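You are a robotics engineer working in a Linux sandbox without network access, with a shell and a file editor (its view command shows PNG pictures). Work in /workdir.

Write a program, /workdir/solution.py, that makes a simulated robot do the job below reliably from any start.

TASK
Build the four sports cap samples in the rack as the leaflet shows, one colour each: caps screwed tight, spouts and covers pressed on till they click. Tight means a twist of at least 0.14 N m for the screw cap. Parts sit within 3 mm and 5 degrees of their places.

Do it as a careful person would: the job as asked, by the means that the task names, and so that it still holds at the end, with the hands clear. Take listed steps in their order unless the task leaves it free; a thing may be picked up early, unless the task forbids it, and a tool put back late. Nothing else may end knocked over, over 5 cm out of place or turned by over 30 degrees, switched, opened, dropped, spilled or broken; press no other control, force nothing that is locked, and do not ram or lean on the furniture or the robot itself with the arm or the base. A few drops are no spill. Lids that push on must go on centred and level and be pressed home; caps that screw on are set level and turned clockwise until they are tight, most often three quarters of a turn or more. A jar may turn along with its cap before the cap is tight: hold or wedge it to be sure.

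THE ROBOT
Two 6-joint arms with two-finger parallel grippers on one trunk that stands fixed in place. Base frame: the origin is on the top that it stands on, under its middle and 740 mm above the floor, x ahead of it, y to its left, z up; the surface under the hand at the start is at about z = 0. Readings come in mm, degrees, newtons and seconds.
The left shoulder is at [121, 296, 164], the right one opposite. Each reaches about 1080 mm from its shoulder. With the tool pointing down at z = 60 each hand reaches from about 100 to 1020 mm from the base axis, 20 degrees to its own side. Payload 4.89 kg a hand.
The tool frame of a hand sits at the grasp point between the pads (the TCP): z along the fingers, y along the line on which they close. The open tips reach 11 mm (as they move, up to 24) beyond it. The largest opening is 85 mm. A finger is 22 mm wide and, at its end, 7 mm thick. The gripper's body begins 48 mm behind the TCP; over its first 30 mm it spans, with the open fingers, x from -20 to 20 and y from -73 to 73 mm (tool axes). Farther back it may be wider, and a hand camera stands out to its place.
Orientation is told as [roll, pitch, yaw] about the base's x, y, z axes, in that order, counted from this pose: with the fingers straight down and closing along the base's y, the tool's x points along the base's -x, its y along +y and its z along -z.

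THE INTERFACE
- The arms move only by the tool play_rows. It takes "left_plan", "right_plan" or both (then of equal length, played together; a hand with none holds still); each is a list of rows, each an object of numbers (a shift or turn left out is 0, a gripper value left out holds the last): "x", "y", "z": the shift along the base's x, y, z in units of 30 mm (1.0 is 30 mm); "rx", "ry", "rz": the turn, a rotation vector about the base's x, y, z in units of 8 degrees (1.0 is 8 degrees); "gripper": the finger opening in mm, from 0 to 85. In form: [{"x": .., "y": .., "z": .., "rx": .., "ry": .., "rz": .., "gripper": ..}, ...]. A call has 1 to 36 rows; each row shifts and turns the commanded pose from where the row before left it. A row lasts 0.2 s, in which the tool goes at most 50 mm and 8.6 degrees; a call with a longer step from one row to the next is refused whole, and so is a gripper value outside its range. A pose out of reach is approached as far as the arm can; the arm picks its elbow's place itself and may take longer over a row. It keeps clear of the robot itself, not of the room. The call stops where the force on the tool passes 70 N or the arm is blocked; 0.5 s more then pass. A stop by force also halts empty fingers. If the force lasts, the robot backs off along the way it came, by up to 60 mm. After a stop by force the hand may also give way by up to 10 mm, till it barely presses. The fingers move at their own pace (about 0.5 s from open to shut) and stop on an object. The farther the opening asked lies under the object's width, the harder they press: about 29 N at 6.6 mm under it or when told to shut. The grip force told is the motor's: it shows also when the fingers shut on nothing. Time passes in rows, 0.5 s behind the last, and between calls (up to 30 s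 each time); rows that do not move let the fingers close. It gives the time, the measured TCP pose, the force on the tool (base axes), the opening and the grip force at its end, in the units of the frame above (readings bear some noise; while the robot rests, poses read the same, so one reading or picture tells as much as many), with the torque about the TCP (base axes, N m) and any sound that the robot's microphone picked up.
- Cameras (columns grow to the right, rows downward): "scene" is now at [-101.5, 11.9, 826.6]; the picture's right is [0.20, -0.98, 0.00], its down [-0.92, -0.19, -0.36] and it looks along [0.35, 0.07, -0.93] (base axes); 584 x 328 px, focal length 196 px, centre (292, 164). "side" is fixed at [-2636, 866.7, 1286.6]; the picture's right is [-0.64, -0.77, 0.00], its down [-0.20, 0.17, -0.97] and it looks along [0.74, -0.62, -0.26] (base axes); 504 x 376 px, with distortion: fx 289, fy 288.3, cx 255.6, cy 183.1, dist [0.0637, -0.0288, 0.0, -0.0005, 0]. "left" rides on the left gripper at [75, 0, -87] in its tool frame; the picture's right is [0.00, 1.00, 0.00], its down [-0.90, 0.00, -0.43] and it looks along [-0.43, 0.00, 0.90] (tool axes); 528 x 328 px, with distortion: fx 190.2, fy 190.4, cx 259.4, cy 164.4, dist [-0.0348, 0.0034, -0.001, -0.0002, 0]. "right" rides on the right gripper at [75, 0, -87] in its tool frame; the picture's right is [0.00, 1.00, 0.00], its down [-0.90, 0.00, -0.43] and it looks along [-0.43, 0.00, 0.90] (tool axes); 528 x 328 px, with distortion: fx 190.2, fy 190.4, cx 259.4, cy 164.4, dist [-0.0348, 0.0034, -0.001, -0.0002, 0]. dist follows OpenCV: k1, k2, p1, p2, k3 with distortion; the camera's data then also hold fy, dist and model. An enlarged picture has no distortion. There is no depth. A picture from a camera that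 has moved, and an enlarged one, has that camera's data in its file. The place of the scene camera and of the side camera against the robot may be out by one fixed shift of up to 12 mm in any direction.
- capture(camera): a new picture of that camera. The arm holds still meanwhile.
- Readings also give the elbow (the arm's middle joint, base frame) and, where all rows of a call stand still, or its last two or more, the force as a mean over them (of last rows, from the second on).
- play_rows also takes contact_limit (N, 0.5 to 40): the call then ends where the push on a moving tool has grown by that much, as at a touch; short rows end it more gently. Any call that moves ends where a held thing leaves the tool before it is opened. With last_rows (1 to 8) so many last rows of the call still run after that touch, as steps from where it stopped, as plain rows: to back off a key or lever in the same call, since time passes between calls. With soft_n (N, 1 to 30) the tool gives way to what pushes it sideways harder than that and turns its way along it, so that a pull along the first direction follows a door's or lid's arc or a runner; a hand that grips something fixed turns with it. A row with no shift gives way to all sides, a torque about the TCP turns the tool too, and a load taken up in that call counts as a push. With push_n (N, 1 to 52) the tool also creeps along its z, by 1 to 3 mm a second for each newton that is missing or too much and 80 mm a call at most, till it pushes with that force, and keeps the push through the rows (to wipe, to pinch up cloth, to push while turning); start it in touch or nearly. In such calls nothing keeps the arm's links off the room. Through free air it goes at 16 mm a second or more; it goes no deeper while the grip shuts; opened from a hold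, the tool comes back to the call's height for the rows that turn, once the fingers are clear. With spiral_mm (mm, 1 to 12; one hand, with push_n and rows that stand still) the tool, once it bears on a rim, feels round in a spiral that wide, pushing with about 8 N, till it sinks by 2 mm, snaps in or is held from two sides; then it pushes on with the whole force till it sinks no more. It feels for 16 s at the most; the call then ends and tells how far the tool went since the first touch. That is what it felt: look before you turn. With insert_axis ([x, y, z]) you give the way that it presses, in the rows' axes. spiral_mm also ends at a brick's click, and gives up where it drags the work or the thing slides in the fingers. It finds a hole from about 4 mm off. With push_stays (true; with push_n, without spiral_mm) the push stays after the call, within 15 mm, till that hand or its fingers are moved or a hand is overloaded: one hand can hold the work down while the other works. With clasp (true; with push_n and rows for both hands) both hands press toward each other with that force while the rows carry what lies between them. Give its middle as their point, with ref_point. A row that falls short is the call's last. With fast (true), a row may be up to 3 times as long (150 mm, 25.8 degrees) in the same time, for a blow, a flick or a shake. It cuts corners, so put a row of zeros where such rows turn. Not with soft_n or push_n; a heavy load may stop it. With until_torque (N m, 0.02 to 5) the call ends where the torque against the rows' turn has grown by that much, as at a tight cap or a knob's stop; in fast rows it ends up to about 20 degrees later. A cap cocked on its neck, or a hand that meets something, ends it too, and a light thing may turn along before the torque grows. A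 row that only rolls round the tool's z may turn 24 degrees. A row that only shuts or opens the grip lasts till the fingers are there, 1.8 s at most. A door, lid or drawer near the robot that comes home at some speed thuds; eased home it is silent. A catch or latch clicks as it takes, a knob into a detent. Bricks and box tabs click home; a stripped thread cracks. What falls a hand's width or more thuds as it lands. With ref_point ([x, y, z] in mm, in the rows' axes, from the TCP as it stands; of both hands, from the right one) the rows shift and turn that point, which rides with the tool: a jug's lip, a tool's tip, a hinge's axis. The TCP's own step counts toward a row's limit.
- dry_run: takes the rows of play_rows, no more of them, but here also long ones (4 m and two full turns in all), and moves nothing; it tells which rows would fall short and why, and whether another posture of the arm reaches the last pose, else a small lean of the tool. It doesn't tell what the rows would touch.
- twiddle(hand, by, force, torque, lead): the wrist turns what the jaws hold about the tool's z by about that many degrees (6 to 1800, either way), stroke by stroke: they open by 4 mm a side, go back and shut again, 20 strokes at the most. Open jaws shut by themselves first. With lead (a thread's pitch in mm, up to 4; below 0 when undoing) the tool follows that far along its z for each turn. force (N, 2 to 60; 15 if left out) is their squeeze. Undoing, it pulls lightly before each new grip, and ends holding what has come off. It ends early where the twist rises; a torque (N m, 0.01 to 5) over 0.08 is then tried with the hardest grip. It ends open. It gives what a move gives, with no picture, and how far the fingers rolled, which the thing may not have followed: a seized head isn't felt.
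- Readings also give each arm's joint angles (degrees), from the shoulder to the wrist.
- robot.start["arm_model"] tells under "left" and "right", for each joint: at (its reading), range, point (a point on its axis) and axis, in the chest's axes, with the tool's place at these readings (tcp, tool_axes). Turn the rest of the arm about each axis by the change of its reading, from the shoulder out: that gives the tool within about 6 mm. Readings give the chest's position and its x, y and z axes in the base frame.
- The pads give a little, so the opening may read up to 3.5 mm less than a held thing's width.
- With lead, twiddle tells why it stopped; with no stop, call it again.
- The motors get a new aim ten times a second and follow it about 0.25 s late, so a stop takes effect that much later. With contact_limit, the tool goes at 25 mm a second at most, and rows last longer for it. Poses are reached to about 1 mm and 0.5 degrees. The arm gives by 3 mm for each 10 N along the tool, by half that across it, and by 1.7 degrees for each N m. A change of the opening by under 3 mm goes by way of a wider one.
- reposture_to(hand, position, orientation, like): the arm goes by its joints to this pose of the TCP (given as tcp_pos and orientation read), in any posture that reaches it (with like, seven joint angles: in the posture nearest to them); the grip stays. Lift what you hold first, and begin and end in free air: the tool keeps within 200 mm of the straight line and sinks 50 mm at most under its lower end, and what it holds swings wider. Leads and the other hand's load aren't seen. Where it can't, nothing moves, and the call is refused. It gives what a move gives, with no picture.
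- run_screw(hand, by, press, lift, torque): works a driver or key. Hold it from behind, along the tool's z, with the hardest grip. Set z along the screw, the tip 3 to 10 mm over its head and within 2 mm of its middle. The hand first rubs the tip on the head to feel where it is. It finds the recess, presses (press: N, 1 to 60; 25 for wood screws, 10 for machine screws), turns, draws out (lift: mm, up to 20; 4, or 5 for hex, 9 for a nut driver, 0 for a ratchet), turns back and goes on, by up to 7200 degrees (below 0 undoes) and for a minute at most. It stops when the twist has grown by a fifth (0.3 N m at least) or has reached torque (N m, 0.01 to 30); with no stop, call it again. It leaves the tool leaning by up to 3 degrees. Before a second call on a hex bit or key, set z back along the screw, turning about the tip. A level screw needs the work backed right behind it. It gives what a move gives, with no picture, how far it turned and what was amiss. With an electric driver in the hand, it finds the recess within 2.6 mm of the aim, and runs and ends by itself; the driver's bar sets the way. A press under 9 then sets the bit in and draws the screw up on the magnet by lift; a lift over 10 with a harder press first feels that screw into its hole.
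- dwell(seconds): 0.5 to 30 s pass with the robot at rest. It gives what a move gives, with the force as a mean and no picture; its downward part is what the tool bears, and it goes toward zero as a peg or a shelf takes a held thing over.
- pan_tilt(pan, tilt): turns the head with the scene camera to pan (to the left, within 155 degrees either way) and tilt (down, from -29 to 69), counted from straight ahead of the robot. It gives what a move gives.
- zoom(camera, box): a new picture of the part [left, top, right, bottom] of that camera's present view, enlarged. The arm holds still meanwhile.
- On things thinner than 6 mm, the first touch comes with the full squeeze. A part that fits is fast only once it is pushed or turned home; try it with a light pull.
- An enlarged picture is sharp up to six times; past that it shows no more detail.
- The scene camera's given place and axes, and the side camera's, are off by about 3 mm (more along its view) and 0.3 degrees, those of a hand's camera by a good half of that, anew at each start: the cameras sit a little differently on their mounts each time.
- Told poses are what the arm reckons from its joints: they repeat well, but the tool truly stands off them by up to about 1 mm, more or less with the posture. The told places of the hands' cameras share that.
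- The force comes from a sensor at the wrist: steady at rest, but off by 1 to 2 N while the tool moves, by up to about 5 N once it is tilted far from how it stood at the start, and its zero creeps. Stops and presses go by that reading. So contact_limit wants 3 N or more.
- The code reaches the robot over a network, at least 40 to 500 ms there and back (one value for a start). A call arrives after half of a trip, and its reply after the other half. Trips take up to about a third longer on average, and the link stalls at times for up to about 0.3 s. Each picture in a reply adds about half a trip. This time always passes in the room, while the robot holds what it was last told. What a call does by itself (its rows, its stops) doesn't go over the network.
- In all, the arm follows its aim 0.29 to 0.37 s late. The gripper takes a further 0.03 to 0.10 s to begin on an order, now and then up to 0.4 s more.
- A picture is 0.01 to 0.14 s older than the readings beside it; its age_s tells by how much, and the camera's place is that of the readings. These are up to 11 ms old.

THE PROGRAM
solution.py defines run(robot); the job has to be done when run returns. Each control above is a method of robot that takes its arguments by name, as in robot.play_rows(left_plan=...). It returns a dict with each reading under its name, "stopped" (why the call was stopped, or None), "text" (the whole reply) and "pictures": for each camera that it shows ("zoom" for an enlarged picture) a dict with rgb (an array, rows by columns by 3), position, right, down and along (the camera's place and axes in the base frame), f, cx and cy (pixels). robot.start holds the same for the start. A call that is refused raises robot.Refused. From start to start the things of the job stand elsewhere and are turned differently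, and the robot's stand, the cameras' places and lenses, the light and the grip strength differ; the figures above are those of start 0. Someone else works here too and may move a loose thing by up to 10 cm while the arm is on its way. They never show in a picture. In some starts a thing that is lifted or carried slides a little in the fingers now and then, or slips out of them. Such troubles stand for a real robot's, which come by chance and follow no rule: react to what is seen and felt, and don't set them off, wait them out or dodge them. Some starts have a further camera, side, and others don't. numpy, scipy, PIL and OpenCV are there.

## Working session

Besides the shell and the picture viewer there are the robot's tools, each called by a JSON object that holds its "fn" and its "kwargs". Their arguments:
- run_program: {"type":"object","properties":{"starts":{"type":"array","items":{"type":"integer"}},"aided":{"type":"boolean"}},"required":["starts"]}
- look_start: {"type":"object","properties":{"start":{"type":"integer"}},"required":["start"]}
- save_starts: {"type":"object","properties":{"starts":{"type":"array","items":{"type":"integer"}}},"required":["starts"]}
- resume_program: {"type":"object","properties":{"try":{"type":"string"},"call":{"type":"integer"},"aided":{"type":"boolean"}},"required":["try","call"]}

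Start 0 reads:
clock: 0.0
left_tcp_pos: [477.8, 478.3, 330.2]
left_orientation: [0.0, 0.0, 0.1]
left_ft_force: [0.0, 0.0, 0.0]
left_ft_torque: [0.0, 0.0, 0.0]
left_opening: 85.0
left_grasp_force: 0.1
left_joint angles: [-26.4, -12.5, 0.0, 103.5, 91.0, 90.0, -26.4]
left_elbow: [-19.0, 373.1, 579.0]
right_tcp_pos: [553.8, -88.0, 307.4]
right_orientation: [0.1, -0.1, 0.0]
right_ft_force: [0.0, 0.0, 0.0]
right_ft_torque: [0.0, 0.0, 0.0]
right_opening: 85.0
right_grasp_force: 0.1
right_joint angles: [20.9, 12.0, 0.0, 82.5, 94.5, 89.9, 20.8]
right_elbow: [139.9, -382.1, 579.9]
chest position: [0.0, 0.2, 163.8]
chest axes: [[1.0, 0.0004, 0.0], [-0.0004, 1.0, 0.0], [0.0, 0.0, 1.0]]
head pan, tilt: [11.5, 69.2]
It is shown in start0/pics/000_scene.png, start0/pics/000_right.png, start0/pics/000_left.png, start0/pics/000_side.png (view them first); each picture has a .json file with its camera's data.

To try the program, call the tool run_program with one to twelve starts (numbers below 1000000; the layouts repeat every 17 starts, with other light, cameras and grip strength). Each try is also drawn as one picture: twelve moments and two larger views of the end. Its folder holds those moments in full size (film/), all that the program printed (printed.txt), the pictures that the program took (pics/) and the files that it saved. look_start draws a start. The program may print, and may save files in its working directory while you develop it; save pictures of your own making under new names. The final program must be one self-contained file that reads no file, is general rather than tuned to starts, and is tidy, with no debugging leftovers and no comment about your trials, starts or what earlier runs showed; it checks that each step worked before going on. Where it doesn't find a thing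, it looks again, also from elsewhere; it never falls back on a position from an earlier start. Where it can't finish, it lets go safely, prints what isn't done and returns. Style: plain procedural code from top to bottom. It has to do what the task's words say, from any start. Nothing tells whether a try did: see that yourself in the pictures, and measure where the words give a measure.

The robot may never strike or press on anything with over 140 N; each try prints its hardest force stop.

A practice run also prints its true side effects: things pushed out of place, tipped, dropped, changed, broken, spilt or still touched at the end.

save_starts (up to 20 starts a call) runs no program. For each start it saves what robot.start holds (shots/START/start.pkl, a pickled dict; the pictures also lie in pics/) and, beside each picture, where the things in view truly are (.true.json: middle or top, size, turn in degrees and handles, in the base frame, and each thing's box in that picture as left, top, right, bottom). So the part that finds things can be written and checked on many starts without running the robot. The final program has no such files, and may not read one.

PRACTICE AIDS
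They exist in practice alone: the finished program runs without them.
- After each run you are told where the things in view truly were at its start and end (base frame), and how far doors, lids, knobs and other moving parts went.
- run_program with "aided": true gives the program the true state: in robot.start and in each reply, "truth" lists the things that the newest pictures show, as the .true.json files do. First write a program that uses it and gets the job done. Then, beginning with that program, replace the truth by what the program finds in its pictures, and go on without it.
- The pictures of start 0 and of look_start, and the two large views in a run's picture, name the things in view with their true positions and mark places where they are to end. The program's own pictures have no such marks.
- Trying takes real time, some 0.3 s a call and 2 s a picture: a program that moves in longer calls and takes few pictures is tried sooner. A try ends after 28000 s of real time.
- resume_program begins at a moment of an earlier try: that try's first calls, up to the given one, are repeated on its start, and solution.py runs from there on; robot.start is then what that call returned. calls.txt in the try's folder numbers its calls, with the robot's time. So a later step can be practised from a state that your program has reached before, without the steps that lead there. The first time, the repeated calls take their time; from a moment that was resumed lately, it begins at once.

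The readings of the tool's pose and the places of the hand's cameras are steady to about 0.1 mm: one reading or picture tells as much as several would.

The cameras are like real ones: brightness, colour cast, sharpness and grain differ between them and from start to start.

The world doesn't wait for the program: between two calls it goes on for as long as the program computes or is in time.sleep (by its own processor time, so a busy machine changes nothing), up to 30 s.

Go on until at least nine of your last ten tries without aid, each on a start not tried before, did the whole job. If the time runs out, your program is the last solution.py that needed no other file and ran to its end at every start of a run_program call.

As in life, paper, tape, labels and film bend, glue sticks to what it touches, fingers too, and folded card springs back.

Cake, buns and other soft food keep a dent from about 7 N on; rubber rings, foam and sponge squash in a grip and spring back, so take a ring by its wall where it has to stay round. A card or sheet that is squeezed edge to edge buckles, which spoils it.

```bash
cd /workdir; ls -laR . | head -50; cat start0/pics/*.json; nproc; free -g; python3 -V
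```

```text
.:
total 16
drwxr-xr-x  4 agent agent 4096 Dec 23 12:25 .
drwxr-xr-x 22 root  root  4096 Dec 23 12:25 ..
drwxr-xr-x  2 agent agent 4096 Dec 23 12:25 pics
drwxr-xr-x  3 agent agent 4096 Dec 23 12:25 start0

./pics:
total 8
drwxr-xr-x 2 agent agent 4096 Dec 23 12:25 .
drwxr-xr-x 4 agent agent 4096 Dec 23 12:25 ..

./start0:
total 12
drwxr-xr-x 3 agent agent 4096 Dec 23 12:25 .
drwxr-xr-x 4 agent agent 4096 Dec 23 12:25 ..
drwxr-xr-x 2 agent agent 4096 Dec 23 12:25 pics

./start0/pics:
total 1008
drwxr-xr-x 2 agent agent   4096 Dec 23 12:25 .
drwxr-xr-x 3 agent agent   4096 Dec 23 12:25 ..
-rw-r--r-- 1 agent agent    273 Jan  1  1970 000_left.json
-rw-r--r-- 1 agent agent 219961 Jan  1  1970 000_left.png
-rw-r--r-- 1 agent agent    271 Jan  1  1970 000_right.json
-rw-r--r-- 1 agent agent 259667 Jan  1  1970 000_right.png
-rw-r--r-- 1 agent agent    194 Jan  1  1970 000_scene.json
-rw-r--r-- 1 agent agent 290425 Jan  1  1970 000_scene.png
-rw-r--r-- 1 agent agent    275 Jan  1  1970 000_side.json
-rw-r--r-- 1 agent agent 231692 Jan  1  1970 000_side.png
{"position": [403.8, 477.6, 417.7], "right": [-0.0012, 1.0, -0.0012], "down": [0.9031, 0.0016, 0.4295], "along": [0.4295, -0.0005, -0.9031], "f": 190.2, "cx": 259.4, "cy": 164.4, "fy": 190.4, "dist": [-0.0348, 0.0034, -0.001, -0.0002, 0], "model": "radial", "age_s": 0.043}{"position": [478.5, -88.8, 394.4], "right": [-0.0002, 1.0, 0.0008], "down": [0.9027, -0.0002, 0.4303], "along": [0.4303, 0.0008, -0.9027], "f": 190.2, "cx": 259.4, "cy": 164.4, "fy": 190.4, "dist": [-0.0348, 0.0034, -0.001, -0.0002, 0], "model": "radial", "age_s": 0.03}{"position": [-101.5, 11.9, 826.6], "right": [0.1996, -0.9799, 0.0], "down": [-0.9157, -0.1865, -0.3558], "along": [0.3487, 0.071, -0.9346], "f": 196.1, "cx": 292.0, "cy": 164.0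, "age_s": 0.028}{"position": [-2636.0, 866.7, 1286.6], "right": [-0.6438, -0.7652, 0.0], "down": [-0.2004, 0.1686, -0.9651], "along": [0.7385, -0.6213, -0.2619], "f": 289.0, "cx": 255.6, "cy": 183.1, "fy": 288.3, "dist": [0.0637, -0.0288, 0.0, -0.0005, 0], "model": "radial", "age_s": 0.128}2
               total        used        free      shared  buff/cache   available
Mem:               3           0           3           0           0           3
Swap:              0           0           0
Python 3.13.15
```

View /workdir/start0/pics/000_scene.png

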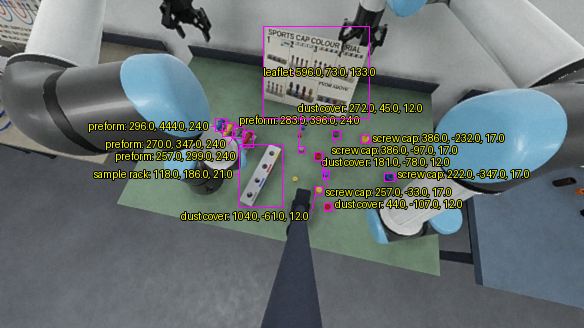

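View /workdir/start0/pics/000_right.png

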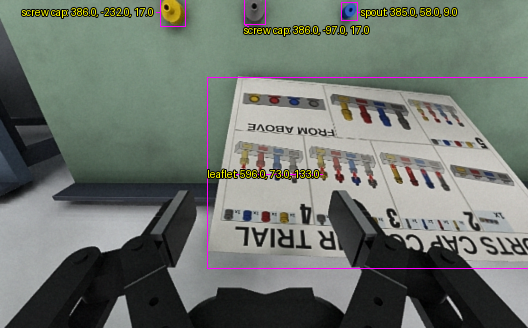

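View /workdir/start0/pics/000_left.png

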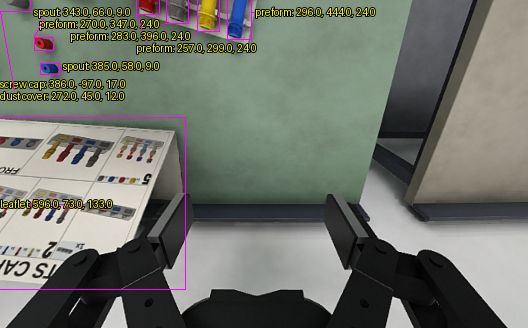

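View /workdir/start0/pics/000_side.png

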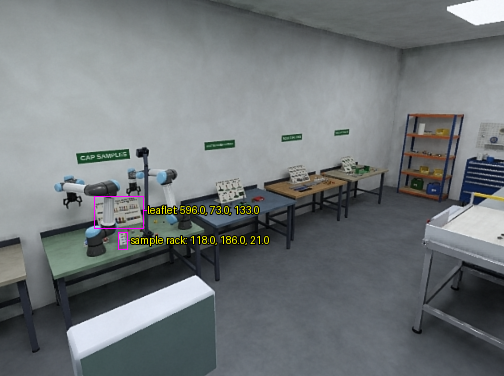

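{"fn": "save_starts", "kwargs": {"starts": [0,1,2,3,4,5,6,7,8,9,10,11,12,13,14,15,16]}}

```text
shots/0: start.pkl, pics/000_scene.true.json, pics/000_right.true.json, pics/000_left.true.json, pics/000_side.true.json
shots/1: start.pkl, pics/000_scene.true.json, pics/000_right.true.json, pics/000_left.true.json, pics/000_side.true.json
shots/2: start.pkl, pics/000_scene.true.json, pics/000_right.true.json, pics/000_left.true.json, pics/000_side.true.json
shots/3: start.pkl, pics/000_scene.true.json, pics/000_right.true.json, pics/000_left.true.json, pics/000_side.true.json
shots/4: start.pkl, pics/000_scene.true.json, pics/000_right.true.json, pics/000_left.true.json
shots/5: start.pkl, pics/000_scene.true.json, pics/000_right.true.json, pics/000_left.true.json, pics/000_side.true.json
shots/6: start.pkl, pics/000_scene.true.json, pics/000_right.true.json, pics/000_left.true.json, pics/000_side.true.json
shots/7: start.pkl, pics/000_scene.true.json, pics/000_right.true.json, pics/000_left.true.json, pics/000_side.true.json
shots/8: start.pkl, pics/000_scene.true.json, pics/000_right.true.json, pics/000_left.true.json
shots/9: start.pkl, pics/000_scene.true.json, pics/000_right.true.json, pics/000_left.true.json
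shots/10: start.pkl, pics/000_scene.true.json, pics/000_right.true.json, pics/000_left.true.json, pics/000_side.true.json
shots/11: start.pkl, pics/000_scene.true.json, pics/000_right.true.json, pics/000_left.true.json
shots/12: start.pkl, pics/000_scene.true.json, pics/000_right.true.json, pics/000_left.true.json
shots/13: start.pkl, pics/000_scene.true.json, pics/000_right.true.json, pics/000_left.true.json, pics/000_side.true.json
shots/14: start.pkl, pics/000_scene.true.json, pics/000_right.true.json, pics/000_left.true.json
shots/15: start.pkl, pics/000_scene.true.json, pics/000_right.true.json, pics/000_left.true.json, pics/000_side.true.json
shots/16: start.pkl, pics/000_scene.true.json, pics/000_right.true.json, pics/000_left.true.json
```

```bash
cd /workdir; ls -R shots | head -40; cat shots/0/pics/*scene.true.json; python3 -c "
import pickle
d=pickle.load(open('shots/0/start.pkl','rb'))
for k,v in d.items():
    if k!='pictures': print(k, v)
print({k:{a:(b if a!='rgb' else b.shape) for a,b in v.items()} for k,v in d['pictures'].items()})
"; pip list 2>/dev/null
```

```text
shots:
0
1
10
11
12
13
14
15
16
2
3
4
5
6
7
8
9

shots/0:
pics
start.pkl

shots/0/pics:
000_left.json
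000_left.png
000_left.true.json
000_right.json
000_right.png
000_right.true.json
000_scene.json
000_scene.png
000_scene.true.json
000_side.json
000_side.png
000_side.true.json

shots/1:
pics
start.pkl
{"time_s": 0.0, "things": [{"name": "sample rack", "centre": [118.0, 186.0, 21.0], "size": [270.0, 56.0, 42.0], "yaw": -13.0, "tilt": 0, "foot_top_z": [0.0, 42.0], "box": [239, 144, 282, 207]}, {"name": "preform", "centre": [270.0, 347.0, 24.0], "size": [33.0, 33.0, 93.0], "yaw": -105.0, "tilt": 90, "foot_top_z": [6.0, 41.0], "box": [232, 127, 244, 138]}, {"name": "preform", "centre": [296.0, 444.0, 24.0], "size": [33.0, 33.0, 93.0], "yaw": -105.0, "tilt": 90, "foot_top_z": [6.0, 41.0], "box": [215, 118, 226, 131]}, {"name": "preform", "centre": [257.0, 299.0, 24.0], "size": [33.0, 33.0, 93.0], "yaw": -105.0, "tilt": 90, "foot_top_z": [6.0, 41.0], "box": [242, 131, 253, 147]}, {"name": "preform", "centre": [283.0, 396.0, 24.0], "size": [33.0, 33.0, 93.0], "yaw": -105.0, "tilt": 90, "foot_top_z": [6.0, 41.0], "box": [222, 123, 235, 136]}, {"name": "screw cap", "centre": [386.0, -97.0, 17.0], "size": [34.0, 34.0, 34.0], "yaw": 77.0, "tilt": 0, "foot_top_z": [0.0, 34.0], "box": [332, 130, 340, 138]}, {"name": "dust cover", "centre": [272.0, 45.0, 12.0], "size": [28.0, 28.0, 24.0], "yaw": -68.0, "tilt": 0, "foot_top_z": [0.0, 24.0], "box": [298, 146, 304, 153]}, {"name": "screw cap", "centre": [222.0, -347.0, 17.0], "size": [34.0, 34.0, 34.0], "yaw": -154.0, "tilt": 0, "foot_top_z": [0.0, 34.0], "box": [384, 173, 394, 181]}, {"name": "spout", "centre": [385.0, 58.0, 9.0], "size": [19.0, 19.0, 18.0], "yaw": -61.0, "tilt": 0, "foot_top_z": [0.0, 18.0]}, {"name": "dust cover", "centre": [181.0, -78.0, 12.0], "size": [28.0, 28.0, 24.0], "yaw": -126.0, "tilt": 0, "foot_top_z": [0.0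, 24.0], "box": [322, 170, 329, 178]}, {"name": "screw cap", "centre": [257.0, -33.0, 17.0], "size": [34.0, 34.0, 34.0], "yaw": 123.0, "tilt": 0, "foot_top_z": [0.0, 34.0], "box": [314, 152, 322, 160]}, {"name": "spout", "centre": [343.0, 66.0, 9.0], "size": [19.0, 19.0, 18.0], "yaw": 102.0, "tilt": 0, "foot_top_z": [0.0, 18.0]}, {"name": "dust cover", "centre": [44.0, -107.0, 12.0], "size": [28.0, 28.0, 24.0], "yaw": -49.0, "tilt": 0, "foot_top_z": [0.0, 24.0], "box": [324, 203, 331, 211]}, {"name": "screw cap", "centre": [386.0, -232.0, 17.0], "size": [34.0, 34.0, 34.0], "yaw": 17.0, "tilt": 0, "foot_top_z": [0.0, 34.0], "box": [361, 135, 369, 143]}, {"name": "dust cover", "centre": [104.0, -61.0, 12.0], "size": [28.0, 28.0, 24.0], "yaw": -7.0, "tilt": 0, "foot_top_z": [0.0, 24.0], "box": [315, 186, 322, 194]}, {"name": "leaflet", "centre": [596.0, 73.0, 133.0], "size": [420.0, 193.0, 265.0], "yaw": -94.0, "tilt": 0, "foot_top_z": [0.0, 265.0], "box": [263, 26, 369, 118]}]}stopped None
text clock: 0.0
left_tcp_pos: [477.8, 478.3, 330.2]
left_orientation: [0.0, 0.0, 0.1]
left_ft_force: [0.0, 0.0, 0.0]
left_ft_torque: [0.0, 0.0, 0.0]
left_opening: 85.0
left_grasp_force: 0.1
left_joint angles: [-26.4, -12.5, 0.0, 103.5, 91.0, 90.0, -26.4]
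left_elbow: [-19.0, 373.1, 579.0]
right_tcp_pos: [553.8, -88.0, 307.4]
right_orientation: [0.1, -0.1, 0.0]
right_ft_force: [0.0, 0.0, 0.0]
right_ft_torque: [0.0, 0.0, 0.0]
right_opening: 85.0
right_grasp_force: 0.1
right_joint angles: [20.9, 12.0, 0.0, 82.5, 94.5, 89.9, 20.8]
right_elbow: [139.9, -382.1, 579.9]
chest position: [0.0, 0.2, 163.8]
chest axes: [[1.0, 0.0004, 0.0], [-0.0004, 1.0, 0.0], [0.0, 0.0, 1.0]]
head pan, tilt: [11.5, 69.2]
clock 0.0
left_tcp_pos [477.8, 478.3, 330.2]
left_orientation [0.0, 0.0, 0.1]
left_ft_force [0.0, 0.0, 0.0]
left_ft_torque [0.0, 0.0, 0.0]
left_opening 85.0
left_grasp_force 0.1
left_joint angles [-26.4, -12.5, 0.0, 103.5, 91.0, 90.0, -26.4]
left_elbow [-19.0, 373.1, 579.0]
right_tcp_pos [553.8, -88.0, 307.4]
right_orientation [0.1, -0.1, 0.0]
right_ft_force [0.0, 0.0, 0.0]
right_ft_torque [0.0, 0.0, 0.0]
right_opening 85.0
right_grasp_force 0.1
right_joint angles [20.9, 12.0, 0.0, 82.5, 94.5, 89.9, 20.8]
right_elbow [139.9, -382.1, 579.9]
chest position [0.0, 0.2, 163.8]
chest axes [[1.0, 0.0004, 0.0], [-0.0004, 1.0, 0.0], [0.0, 0.0, 1.0]]
head pan, tilt [11.5, 69.2]
arm_model {'left': {'at': [-26.43, -12.48, 0.0, 103.47, 91.0, 89.98, -26.37], 'range': [[-170.0, 170.0], [-95.0, 112.0], [0.0, 0.0], [2.0, 164.0], [-66.0, 273.0], [-170.0, 170.0], [-175.0, 175.0]], 'point': [[60.0, 420.0, 0.0], [121.4, 296.4, 0.0], [121.4, 296.4, 0.0], [-19.2, 372.8, 415.0], [331.8, 547.3, 408.2], [388.3, 433.6, 408.2], [477.9, 478.1, 308.2]], 'axis': [[0.0, 0.0, -1.0], [-0.4452, 0.8954, 0.0], [0.0, 0.0, 0.0], [-0.4452, 0.8954, 0.0], [0.4452, -0.8954, 0.0], [0.8954, 0.4452, 0.0002], [-0.0003, 0.0002, 1.0]], 'slides': [False, False, False, False, False, False, False], 'tcp': [478.0, 478.1, 166.2], 'tool_axes': [[-1.0, -0.0012, -0.0003], [-0.0012, 1.0, -0.0002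], [0.0003, -0.0002, -1.0]]}, 'right': {'at': [20.86, 12.0, 0.0, 82.45, 94.55, 89.94, 20.85], 'range': [[-170.0, 170.0], [-95.0, 112.0], [0.0, 0.0], [2.0, 164.0], [-66.0, 273.0], [-170.0, 170.0], [-175.0, 175.0]], 'point': [[60.0, -420.0, 0.0], [10.9, -291.0, 0.0], [10.9, -291.0, 0.0], [140.1, -382.0, 415.8], [505.3, -242.8, 385.4], [460.0, -124.2, 385.4], [553.6, -88.4, 285.5]], 'axis': [[0.0, 0.0, 1.0], [-0.3561, 0.9345, 0.0], [0.0, 0.0, 0.0], [-0.3561, 0.9345, 0.0], [0.3561, -0.9345, 0.0], [-0.9345, -0.3561, -0.0017], [0.0012, 0.0016, -1.0]], 'slides': [False, False, False, False, False, False, False], 'tcp': [553.8, -88.2, 143.5], 'tool_axes': [[-1.0, -0.0002, -0.0012], [-0.0002, 1.0, 0.0016], [0.0012, 0.0016, -1.0]]}}
{'scene': {'position': array([-101.5,   11.9,  826.6]), 'right': array([ 0.1996, -0.9799,  0.    ]), 'down': array([-0.9157, -0.1865, -0.3558]), 'along': array([ 0.3487,  0.071 , -0.9346]), 'f': 196.1, 'cx': 292.0, 'cy': 164.0, 'age_s': 0.028, 'rgb': (328, 584, 3)}, 'right': {'position': array([478.5, -88.8, 394.4]), 'right': array([-2.e-04,  1.e+00,  8.e-04]), 'down': array([ 9.027e-01, -2.000e-04,  4.303e-01]), 'along': array([ 4.303e-01,  8.000e-04, -9.027e-01]), 'f': 190.2, 'cx': 259.4, 'cy': 164.4, 'fy': 190.4, 'dist': array([-0.0348,  0.0034, -0.001 , -0.0002,  0.    ]), 'model': 'radial', 'age_s': 0.03, 'rgb': (328, 528, 3)}, 'left': {'position': array([403.8, 477.6, 417.7]), 'right': array([-0.0012,  1.    , -0.0012]), 'down': array([0.9031, 0.0016, 0.4295]), 'along': array([ 4.295e-01, -5.000e-04, -9.031e-01]), 'f': 190.2, 'cx': 259.4, 'cy': 164.4, 'fy': 190.4, 'dist': array([-0.0348,  0.0034, -0.001 , -0.0002,  0.    ]), 'model': 'radial', 'age_s': 0.043, 'rgb': (328, 528, 3)}, 'side': {'position': array([-2636. ,   866.7,  1286.6]), 'right':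 array([-0.6438, -0.7652,  0.    ]), 'down': array([-0.2004,  0.1686, -0.9651]), 'along': array([ 0.7385, -0.6213, -0.2619]), 'f': 289.0, 'cx': 255.6, 'cy': 183.1, 'fy': 288.3, 'dist': array([ 0.0637, -0.0288,  0.    , -0.0005,  0.    ]), 'model': 'radial', 'age_s': 0.128, 'rgb': (376, 504, 3)}}
```

```bash
cd /workdir; python3 -c "
from PIL import Image
ims=[Image.open(f'shots/{i}/pics/000_scene.png').crop((130,0,490,280)).resize((630,490),Image.LANCZOS) for i in range(17)]
for k in range(3):
    W=Image.new('RGB',(1890,980))
    for j,im in enumerate(ims[k*6:k*6+6]): W.paste(im,((j%3)*630,(j//3)*490))
    W.save(f'pics/m{k}.png')
"
python3 -c "
import json,glob,pickle
for i in range(17):
    d=pickle.load(open(f'shots/{i}/start.pkl','rb'))
    print('==',i,d['left_tcp_pos'],d['right_tcp_pos'],d['chest position'],d['head pan, tilt'],d['pictures']['scene']['position'],d['pictures']['scene']['f'],d['pictures']['left']['f'],d['pictures']['right']['f'],d['pictures']['left']['rgb'].shape, d['arm_model']['left']['point'][0])
    T={}
    for f in glob.glob(f'shots/{i}/pics/*.true.json'):
        for t in json.load(open(f))['things']:
            T[(t['name'],tuple(t['centre']))]=t
    for n in ['sample rack','leaflet','preform','screw cap','spout','dust cover']:
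        print('  ',n,[([int(x) for x in t['centre']],int(t['yaw']),t['tilt']) if n in('sample rack','leaflet','preform') else ([int(x) for x in t['centre']]+([t['tilt']] if t['tilt'] else [])) for k,t in T.items() if k[0]==n])
    print('   other',set(k[0] for k in T)-{'sample rack','leaflet','preform','screw cap','spout','dust cover'})
"; python3 -c "import cv2,scipy,numpy;print(cv2.__version__,scipy.__version__,numpy.__version__)"; which gcc g++; python3 -c "import matplotlib"
```

```text
== 0 [477.8, 478.3, 330.2] [553.8, -88.0, 307.4] [0.0, 0.2, 163.8] [11.5, 69.2] [-101.5   11.9  826.6] 196.1 190.2 190.2 (328, 528, 3) [60.0, 420.0, 0.0]
   sample rack [([118, 186, 21], -13, 0)]
   leaflet [([596, 73, 133], -94, 0)]
   preform [([270, 347, 24], -105, 90), ([296, 444, 24], -105, 90), ([257, 299, 24], -105, 90), ([283, 396, 24], -105, 90)]
   screw cap [[386, -97, 17], [222, -347, 17], [257, -33, 17], [386, -232, 17]]
   spout [[385, 58, 9], [343, 66, 9]]
   dust cover [[272, 45, 12], [181, -78, 12], [44, -107, 12], [104, -61, 12]]
   other set()
== 1 [548.9, 356.4, 351.2] [620.4, -268.1, 309.2] [-0.0, 0.2, 164.1] [9.8, 67.2] [-98.3  10.7 828.7] 209.4 190.2 190.2 (328, 528, 3) [60.0, 420.0, 0.0]
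   sample rack [([195, 134, 21], -17, 0)]
   leaflet [([627, 67, 133], -92, 0)]
   preform [([260, 346, 24], -105, 90), ([287, 443, 24], -105, 90), ([247, 297, 24], -105, 90), ([274, 395, 24], -105, 90)]
   screw cap [[315, -114, 17], [245, -120, 17], [415, 108, 17], [292, -251, 17]]
   spout []
   dust cover [[383, -366, 12], [494, -227, 12], [354, -182, 12]]
   other {'preform cradle'}
== 2 [506.2, 509.7, 256.5] [473.9, 26.7, 321.9] [0.0, 0.1, 164.0] [14.4, 67.9] [-100.3   15.3  827.9] 253.0 190.2 190.2 (328, 528, 3) [60.0, 420.0, 0.0]
   sample rack [([255, 128, 21], 100, 0)]
   leaflet []
   preform [([260, 403, 24], -101, 90), ([278, 502, 24], -101, 90), ([251, 354, 24], -101, 90), ([269, 453, 24], -101, 90)]
   screw cap [[176, -64, 17], [342, -145, 17], [367, 94, 17], [329, -69, 17]]
   spout [[384, -39, 9], [80, 138, 9], [340, 7, 9]]
   dust cover [[168, 130, 12], [336, 155, 12], [193, -133, 12], [301, -270, 12]]
   other set()
== 3 [552.9, 364.2, 359.3] [557.5, -64.7, 269.2] [-0.2, 0.0, 164.1] [11.4, 67.9] [-99.6  12.2 827.9] 218.1 190.2 190.2 (328, 528, 3) [60.0, 420.0, 0.0]
   sample rack [([359, 180, 21], -111, 0)]
   leaflet [([613, 133, 133], -90, 0)]
   preform [([256, 462, 24], -69, 90), ([220, 556, 24], -69, 90), ([273, 415, 24], -69, 90), ([238, 510, 24], -69, 90)]
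   screw cap [[119, -142, 17], [40, 85, 17], [186, -305, 17], [342, -64, 17]]
   spout [[478, -148, 9]]
   dust cover [[136, 184, 12], [353, -120, 12], [303, -1, 12], [426, -92, 12]]
   other set()
== 4 [559.3, 45.5, 318.6] [489.0, -490.2, 323.7] [0.1, -0.1, 164.0] [-5.9, 62.3] [-90.8  -7.3 834.3] 243.4 190.2 190.2 (328, 528, 3) [60.0, 420.0, 0.0]
   sample rack [([300, 0, 21], -90, 0)]
   leaflet [([580, 8, 133], -80, 0)]
   preform [([334, 301, 24], -86, 90), ([326, 402, 24], -86, 90), ([338, 251, 24], -86, 90), ([330, 352, 24], -86, 90)]
   screw cap [[273, -390, 17], [162, -112, 17], [295, -269, 17], [217, -201, 17]]
   spout [[287, -441, 9], [106, -230, 9], [288, -202, 9]]
   dust cover [[392, -36, 12], [220, 59, 12], [350, -326, 12]]
   other set()
== 5 [685.5, 315.3, 258.1] [536.8, -161.7, 333.8] [0.1, -0.0, 164.0] [24.8, 68.0] [-104.2   25.8  827.9] 236.9 190.2 190.2 (328, 528, 3) [60.0, 420.0, 0.0]
   sample rack [([287, 176, 21], 84, 0)]
   leaflet []
   preform [([278, 430, 24], -79, 90), ([259, 529, 24], -79, 90), ([288, 381, 24], -79, 90), ([269, 480, 24], -79, 90)]
   screw cap [[370, 14, 17], [311, -171, 17], [292, -288, 17], [88, -214, 17]]
   spout [[405, -107, 9], [245, -138, 9], [305, -121, 9], [163, -156, 9]]
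   dust cover [[196, 68, 12], [345, -75, 12], [382, 176, 12]]
   other set()
== 6 [567.3, 205.0, 253.1] [582.7, -218.8, 275.1] [0.0, -0.0, 163.9] [-7.5, 66.5] [-96.8  -8.3 829.5] 213.6 190.2 190.2 (328, 528, 3) [60.0, 420.0, 0.0]
   sample rack [([413, 169, 21], 88, 0)]
   leaflet [([579, -105, 133], -84, 0)]
   preform [([204, 159, 24], -59, 90), ([151, 245, 24], -59, 90), ([230, 116, 24], -59, 90), ([177, 203, 24], -59, 90)]
   screw cap [[309, -334, 17], [303, -160, 17], [330, 172, 17], [171, -345, 17]]
   spout []
   dust cover [[339, -251, 12], [361, -83, 12], [410, -468, 12], [383, -183, 12]]
   other set()
4.12.0 1.16.1 2.3.5Traceback (most recent call last):
  File "<string>", line 5, in <module>
    print('==',i,d['left_tcp_pos'],d['right_tcp_pos'],d['chest position'],d['head pan, tilt'],d['pictures']['scene']['position'],d['pictures']['scene']['f'],d['pictures']['left']['f'],d['pictures']['right']['f'],d['pictures']['left']['rgb'].shape, d['arm_model']['left']['point'][0])
                                                                          ~^^^^^^^^^^^^^^^^^^
KeyError: 'head pan, tilt'
which: no gcc in (/usr/local/sbin:/usr/local/bin:/usr/sbin:/usr/bin:/sbin:/bin)
which: no g++ in (/usr/local/sbin:/usr/local/bin:/usr/sbin:/usr/bin:/sbin:/bin)
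Traceback (most recent call last):
  File "<string>", line 1, in <module>
    import matplotlib
ModuleNotFoundError: No module named 'matplotlib'
```

View /workdir/pics/m0.png

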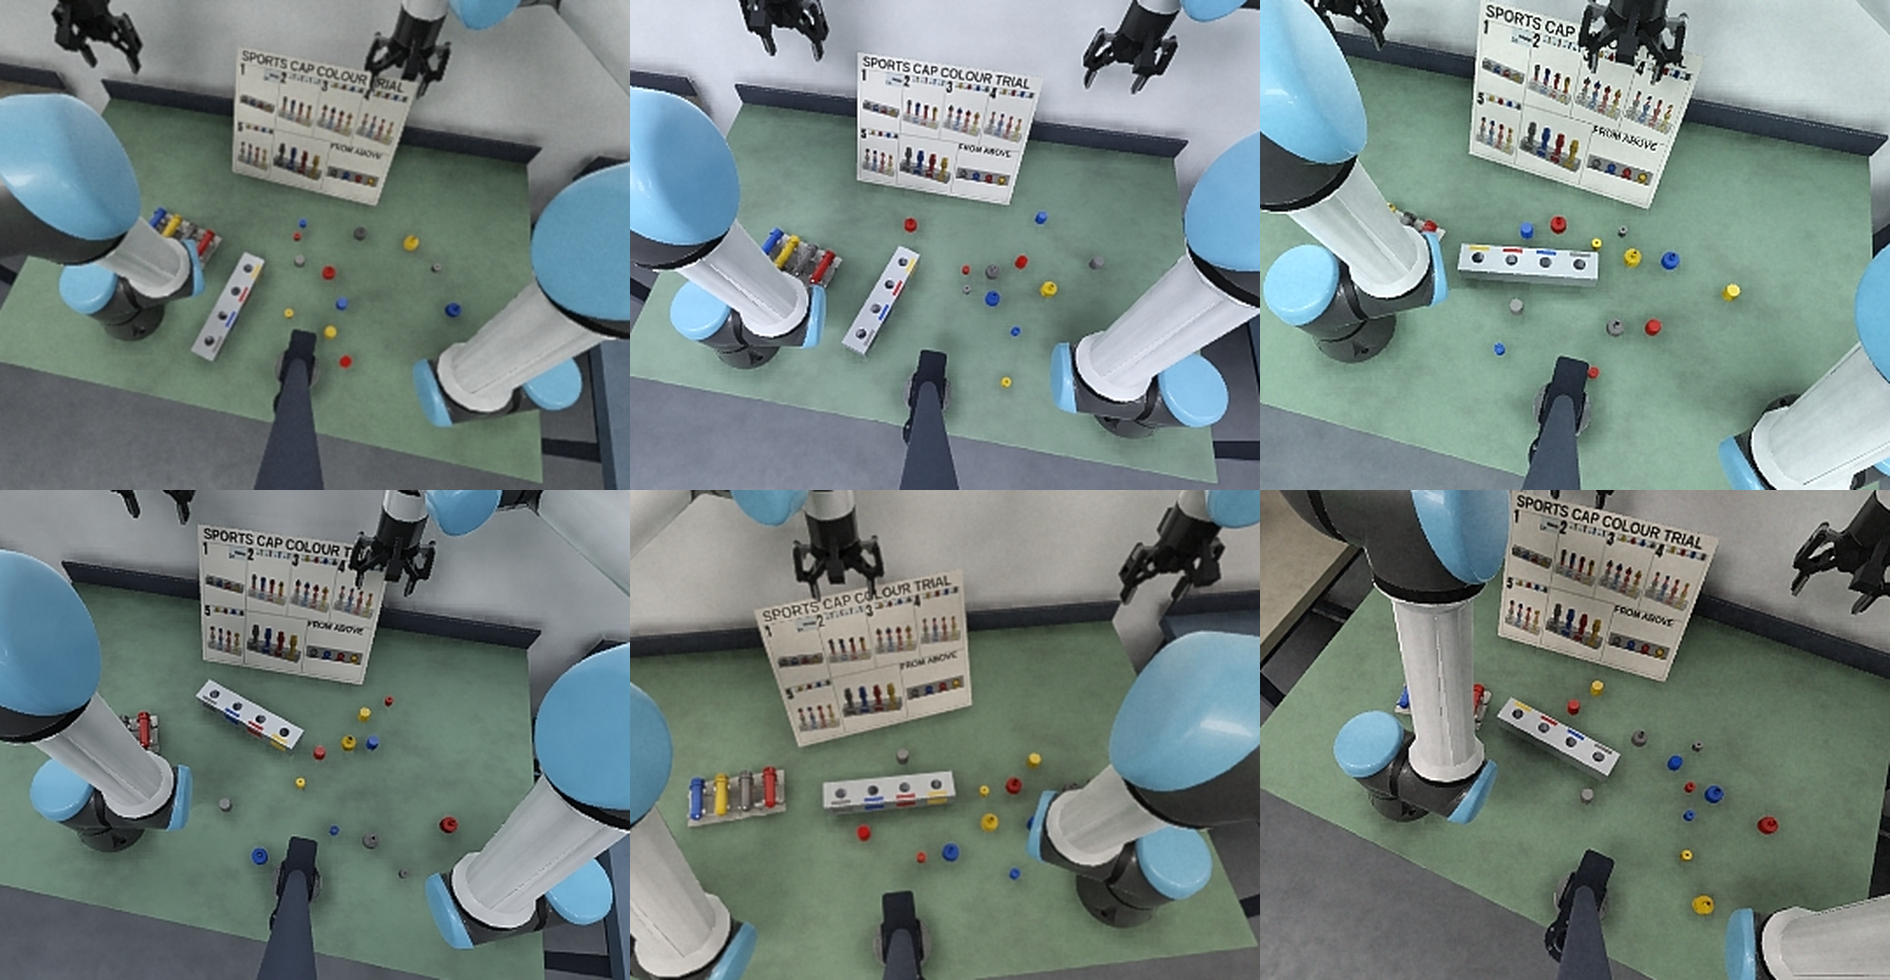

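```bash
cd /workdir; python3 -c "
import json,glob,pickle
for i in range(7,17):
    d=pickle.load(open(f'shots/{i}/start.pkl','rb'))
    print('==',i,d['left_tcp_pos'],d['right_tcp_pos'],d['chest position'],d.get('head pan, tilt'),d['pictures']['scene']['position'],d['pictures']['scene']['f'],d['pictures']['left']['f'],d['pictures']['right']['f'],d['pictures']['left']['rgb'].shape, d['arm_model']['left']['point'][0])
    T={}
    for f in glob.glob(f'shots/{i}/pics/*.true.json'):
        for t in json.load(open(f))['things']:
            T[(t['name'],tuple(t['centre']))]=t
    for n in ['sample rack','leaflet','preform cradle','preform','screw cap','spout','dust cover']:
        print('  ',n,[([int(x) for x in t['centre']],int(t['yaw']),t['tilt']) if n in('sample rack','leaflet','preform','preform cradle') else ([int(x) for x in t['centre']]+([t['tilt']] if t['tilt'] else [])) for k,t in T.items() if k[0]==n])
    print('   other',set(k[0] for k in T)-{'sample rack','leaflet','preform','screw cap','spout','dust cover'})
d=pickle.load(open(f'shots/7/start.pkl','rb'));print(d['text'],d['pictures']['scene'].keys())
"; grep -o '{"name": "preform cradle[^}]*}' shots/1/pics/*.true.json
```

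```text
== 7 [596.2, 271.3, 254.8] [572.0, -183.9, 272.4] [-0.0, 0.2, 163.8] None [-725.9 2101.2 1564.9] 399.4 190.2 190.2 (328, 528, 3) [60.0, 420.0, 0.0]
   sample rack [([243, 203, 21], 7, 0)]
   leaflet [([645, 221, 133], -87, 0)]
   preform cradle [([414, 412, 12], -73, 0)]
   preform [([420, 387, 24], -73, 90), ([391, 484, 24], -73, 90), ([434, 340, 24], -73, 90), ([405, 436, 24], -73, 90)]
   screw cap [[374, 116, 17], [154, -101, 17], [330, 45, 17], [398, -354, 17]]
   spout [[522, -19, 9], [401, -150, 9]]
   dust cover [[421, 246, 12]]
   other {'preform cradle'}
== 8 [605.5, 387.4, 258.4] [515.4, -222.1, 343.7] [-0.1, 0.1, 163.9] [5.5, 67.1] [-97.6   6.  828.8] 226.5 190.2 190.2 (328, 528, 3) [60.0, 420.0, 0.0]
   sample rack [([371, 213, 21], -37, 0)]
   leaflet [([643, 103, 133], -97, 0)]
   preform cradle [([254, 450, 12], -58, 0)]
   preform [([292, 385, 24], -58, 90)]
   screw cap [[172, -171, 17], [322, -22, 17], [188, 206, 17], [160, 79, 17]]
   spout [[411, -146, 9]]
   dust cover [[214, 62, 12], [42, -112, 12], [453, 29, 12], [347, -207, 12]]
   other {'preform cradle'}
== 9 [529.7, 184.3, 337.8] [532.6, -176.2, 358.2] [0.1, 0.0, 164.0] [-8.0, 66.0] [-96.3  -8.9 830.1] 214.0 190.2 190.2 (328, 528, 3) [60.0, 420.0, 0.0]
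   sample rack [([310, 13, 21], -90, 0)]
   leaflet [([599, 122, 133], -82, 0)]
   preform cradle []
   preform [([277, 362, 24], -85, 90), ([269, 463, 24], -85, 90), ([281, 312, 24], -85, 90), ([273, 413, 24], -85, 90)]
   screw cap [[230, -10, 17], [276, -471, 17], [125, 43, 17]]
   spout [[422, -275, 9], [377, 13, 9], [351, -271, 9]]
   dust cover [[236, 119, 12], [222, -83, 12], [233, -402, 12], [380, -133, 12]]
   other set()
== 10 [631.4, 242.6, 304.6] [643.8, -261.0, 255.3] [-0.1, -0.1, 164.1] None [-3319.7    73.6  1445.8] 335.5 190.2 190.2 (328, 528, 3) [60.0, 420.0, 0.0]
   sample rack [([285, 13, 21], 86, 0)]
   leaflet [([635, 89, 133], -88, 0)]
   preform cradle []
   preform [([206, 258, 24], -101, 90), ([225, 357, 24], -101, 90), ([197, 209, 24], -101, 90), ([215, 308, 24], -101, 90)]
   screw cap [[566, -234, 17], [309, -375, 17], [370, -61, 17], [191, -9, 17]]
   spout [[443, 78, 9]]
   dust cover [[483, -87, 12], [448, -265, 12], [404, 0, 12], [448, -325, 12]]
   other set()
== 11 [595.6, 426.2, 305.3] [560.3, -14.1, 259.3] [-0.0, -0.1, 164.0] [6.7, 69.4] [-101.2    6.9  826.3] 233.7 190.2 190.2 (328, 528, 3) [60.0, 420.0, 0.0]
   sample rack [([263, 267, 21], 3, 0)]
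   leaflet [([655, 87, 133], -87, 0)]
   preform cradle [([341, 458, 12], -56, 0)]
   preform [([354, 437, 24], -56, 90), ([382, 395, 24], -56, 90)]
   screw cap [[19, -173, 17], [417, -112, 17], [379, 134, 17], [71, -80, 17]]
   spout [[191, -324, 9], [376, 58, 9]]
   dust cover [[228, 138, 12], [302, 108, 12], [362, -232, 12], [247, -200, 12]]
   other {'preform cradle'}
== 12 [619.5, 216.0, 299.5] [597.4, -310.0, 263.5] [0.0, -0.0, 164.0] [8.0, 68.0] [-99.3   8.5 827.7] 251.0 190.2 190.2 (328, 528, 3) [60.0, 420.0, 0.0]
   sample rack [([140, 130, 21], 170, 0)]
   leaflet [([634, 49, 133], -89, 0)]
   preform cradle []
   preform [([259, 314, 24], -62, 90), ([283, 270, 24], -62, 90), ([236, 359, 24], -62, 90)]
   screw cap [[311, -1, 17], [394, -100, 17], [74, -159, 17], [87, -69, 17]]
   spout [[332, -65, 9], [180, -57, 9], [246, -96, 9], [209, -303, 9]]
   dust cover [[470, 32, 12], [381, -333, 12], [395, 10, 12]]
   other set()
== 13 [479.5, 454.5, 346.0] [558.7, -56.3, 304.4] [-0.1, -0.3, 163.9] None [ 560.4 2105.7 1600.3] 362.0 190.2 190.2 (328, 528, 3) [60.0, 420.0, 0.0]
   sample rack [([238, 121, 21], -180, 0)]
   leaflet [([617, 186, 133], -92, 0)]
   preform cradle [([252, 406, 12], -74, 0)]
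   preform [([258, 381, 24], -74, 90), ([231, 478, 24], -74, 90), ([271, 333, 24], -74, 90), ([244, 430, 24], -74, 90)]
   screw cap [[430, 83, 17], [284, -54, 17]]
   spout [[575, -130, 9], [338, 49, 9], [336, -66, 9]]
   dust cover [[375, -172, 12], [480, -144, 12]]
   other {'preform cradle'}
== 14 [519.6, 213.4, 357.8] [663.9, -319.5, 279.9] [0.0, 0.0, 164.0] [4.2, 67.8] [-98.5   4.5 828. ] 248.7 190.2 190.2 (328, 528, 3) [60.0, 420.0, 0.0]
   sample rack [([227, 65, 21], -91, 0)]
   leaflet []
   preform cradle []
   preform [([379, 388, 24], -63, 90), ([333, 478, 24], -63, 90), ([402, 343, 24], -63, 90), ([356, 433, 24], -63, 90)]
   screw cap [[340, 88, 17], [150, -198, 17], [42, -233, 17], [301, -47, 17]]
   spout [[275, -362, 9], [334, 195, 9], [204, -274, 9]]
   dust cover [[285, -120, 12], [397, 2, 12], [272, -178, 12], [291, 31, 12]]
   other set()
== 15 [467.7, 83.4, 360.4] [543.7, -273.2, 355.7] [0.1, -0.2, 164.2] None [-652.  1205.6 1143.6] 308.3 190.2 190.2 (328, 528, 3) [60.0, 420.0, 0.0]
   sample rack [([352, 39, 21], -83, 0)]
   leaflet [([633, 130, 133], -83, 0)]
   preform cradle [([411, 352, 12], -74, 0)]
   preform [([416, 327, 24], -74, 90), ([389, 424, 24], -74, 90), ([430, 279, 24], -74, 90), ([402, 376, 24], -74, 90)]
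   screw cap [[463, -200, 17], [262, 80, 17], [478, 3, 17], [341, -201, 17]]
   spout [[477, -54, 9], [575, -247, 9]]
   dust cover [[271, -18, 12]]
   other {'preform cradle'}
== 16 [554.3, 86.6, 325.5] [478.0, -352.0, 264.1] [0.1, -0.0, 164.0] None [-1825.9  1194.8  1578.8] 450.6 190.2 190.2 (328, 528, 3) [60.0, 420.0, 0.0]
   sample rack [([352, 42, 21], -180, 0)]
   leaflet [([660, -15, 133], -88, 0)]
   preform cradle []
   preform [([310, 317, 24], -104, 90), ([334, 415, 24], -104, 90), ([322, 366, 24], -104, 90)]
   screw cap [[339, -301, 17], [277, -258, 17], [483, -327, 17], [204, -240, 17]]
   spout [[344, -196, 9], [333, -115, 9], [347, -369, 9]]
   dust cover [[489, -129, 12], [333, -57, 12]]
   other set()
clock: 0.0
left_tcp_pos: [596.2, 271.3, 254.8]
left_orientation: [0.0, 0.1, 0.0]
left_ft_force: [0.0, 0.0, 0.0]
left_ft_torque: [0.0, 0.0, 0.0]
left_opening: 85.2
left_grasp_force: 0.1
left_joint angles: [1.6, 7.9, 0.0, 95.0, 102.9, 90.0, 1.6]
left_elbow: [118.1, 411.0, 585.1]
right_tcp_pos: [572.0, -183.9, 272.4]
right_orientation: [0.0, -0.1, 0.0]
right_ft_force: [0.0, 0.0, 0.0]
right_ft_torque: [0.0, 0.0, 0.0]
right_opening: 85.2
right_grasp_force: 0.1
right_joint angles: [11.0, 8.3, 0.0, 92.0, 100.4, 90.0, 10.9]
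right_elbow: [119.0, -401.1, 585.0]
chest position: [-0.0, 0.2, 163.8]
chest axes: [[1.0, 0.0, 0.0], [0.0, 1.0, 0.0], [0.0, 0.0, 1.0]] dict_keys(['position', 'right', 'down', 'along', 'f', 'cx', 'cy', 'age_s', 'rgb'])
shots/1/pics/000_left.true.json:{"name": "preform cradle", "centre": [268.0, 370.0, 12.0], "size": [200.0, 100.0, 23.0], "yaw": -105.0, "tilt": 0, "foot_top_z": [0.0, 23.0], "box": [282, -14, 315, -3]}
shots/1/pics/000_right.true.json:{"name": "preform cradle", "centre": [268.0, 370.0, 12.0], "size": [200.0, 100.0, 23.0], "yaw": -105.0, "tilt": 0, "foot_top_z": [0.0, 23.0]}
shots/1/pics/000_scene.true.json:{"name": "preform cradle", "centre": [268.0, 370.0, 12.0], "size": [200.0, 100.0, 23.0], "yaw": -105.0, "tilt": 0, "foot_top_z": [0.0, 23.0], "box": [208, 134, 251, 165]}
shots/1/pics/000_side.true.json:{"name": "preform cradle", "centre": [268.0, 370.0, 12.0], "size": [200.0, 100.0, 23.0], "yaw": -105.0, "tilt": 0, "foot_top_z": [0.0, 23.0], "box": [256, 277, 275, 314]}
```

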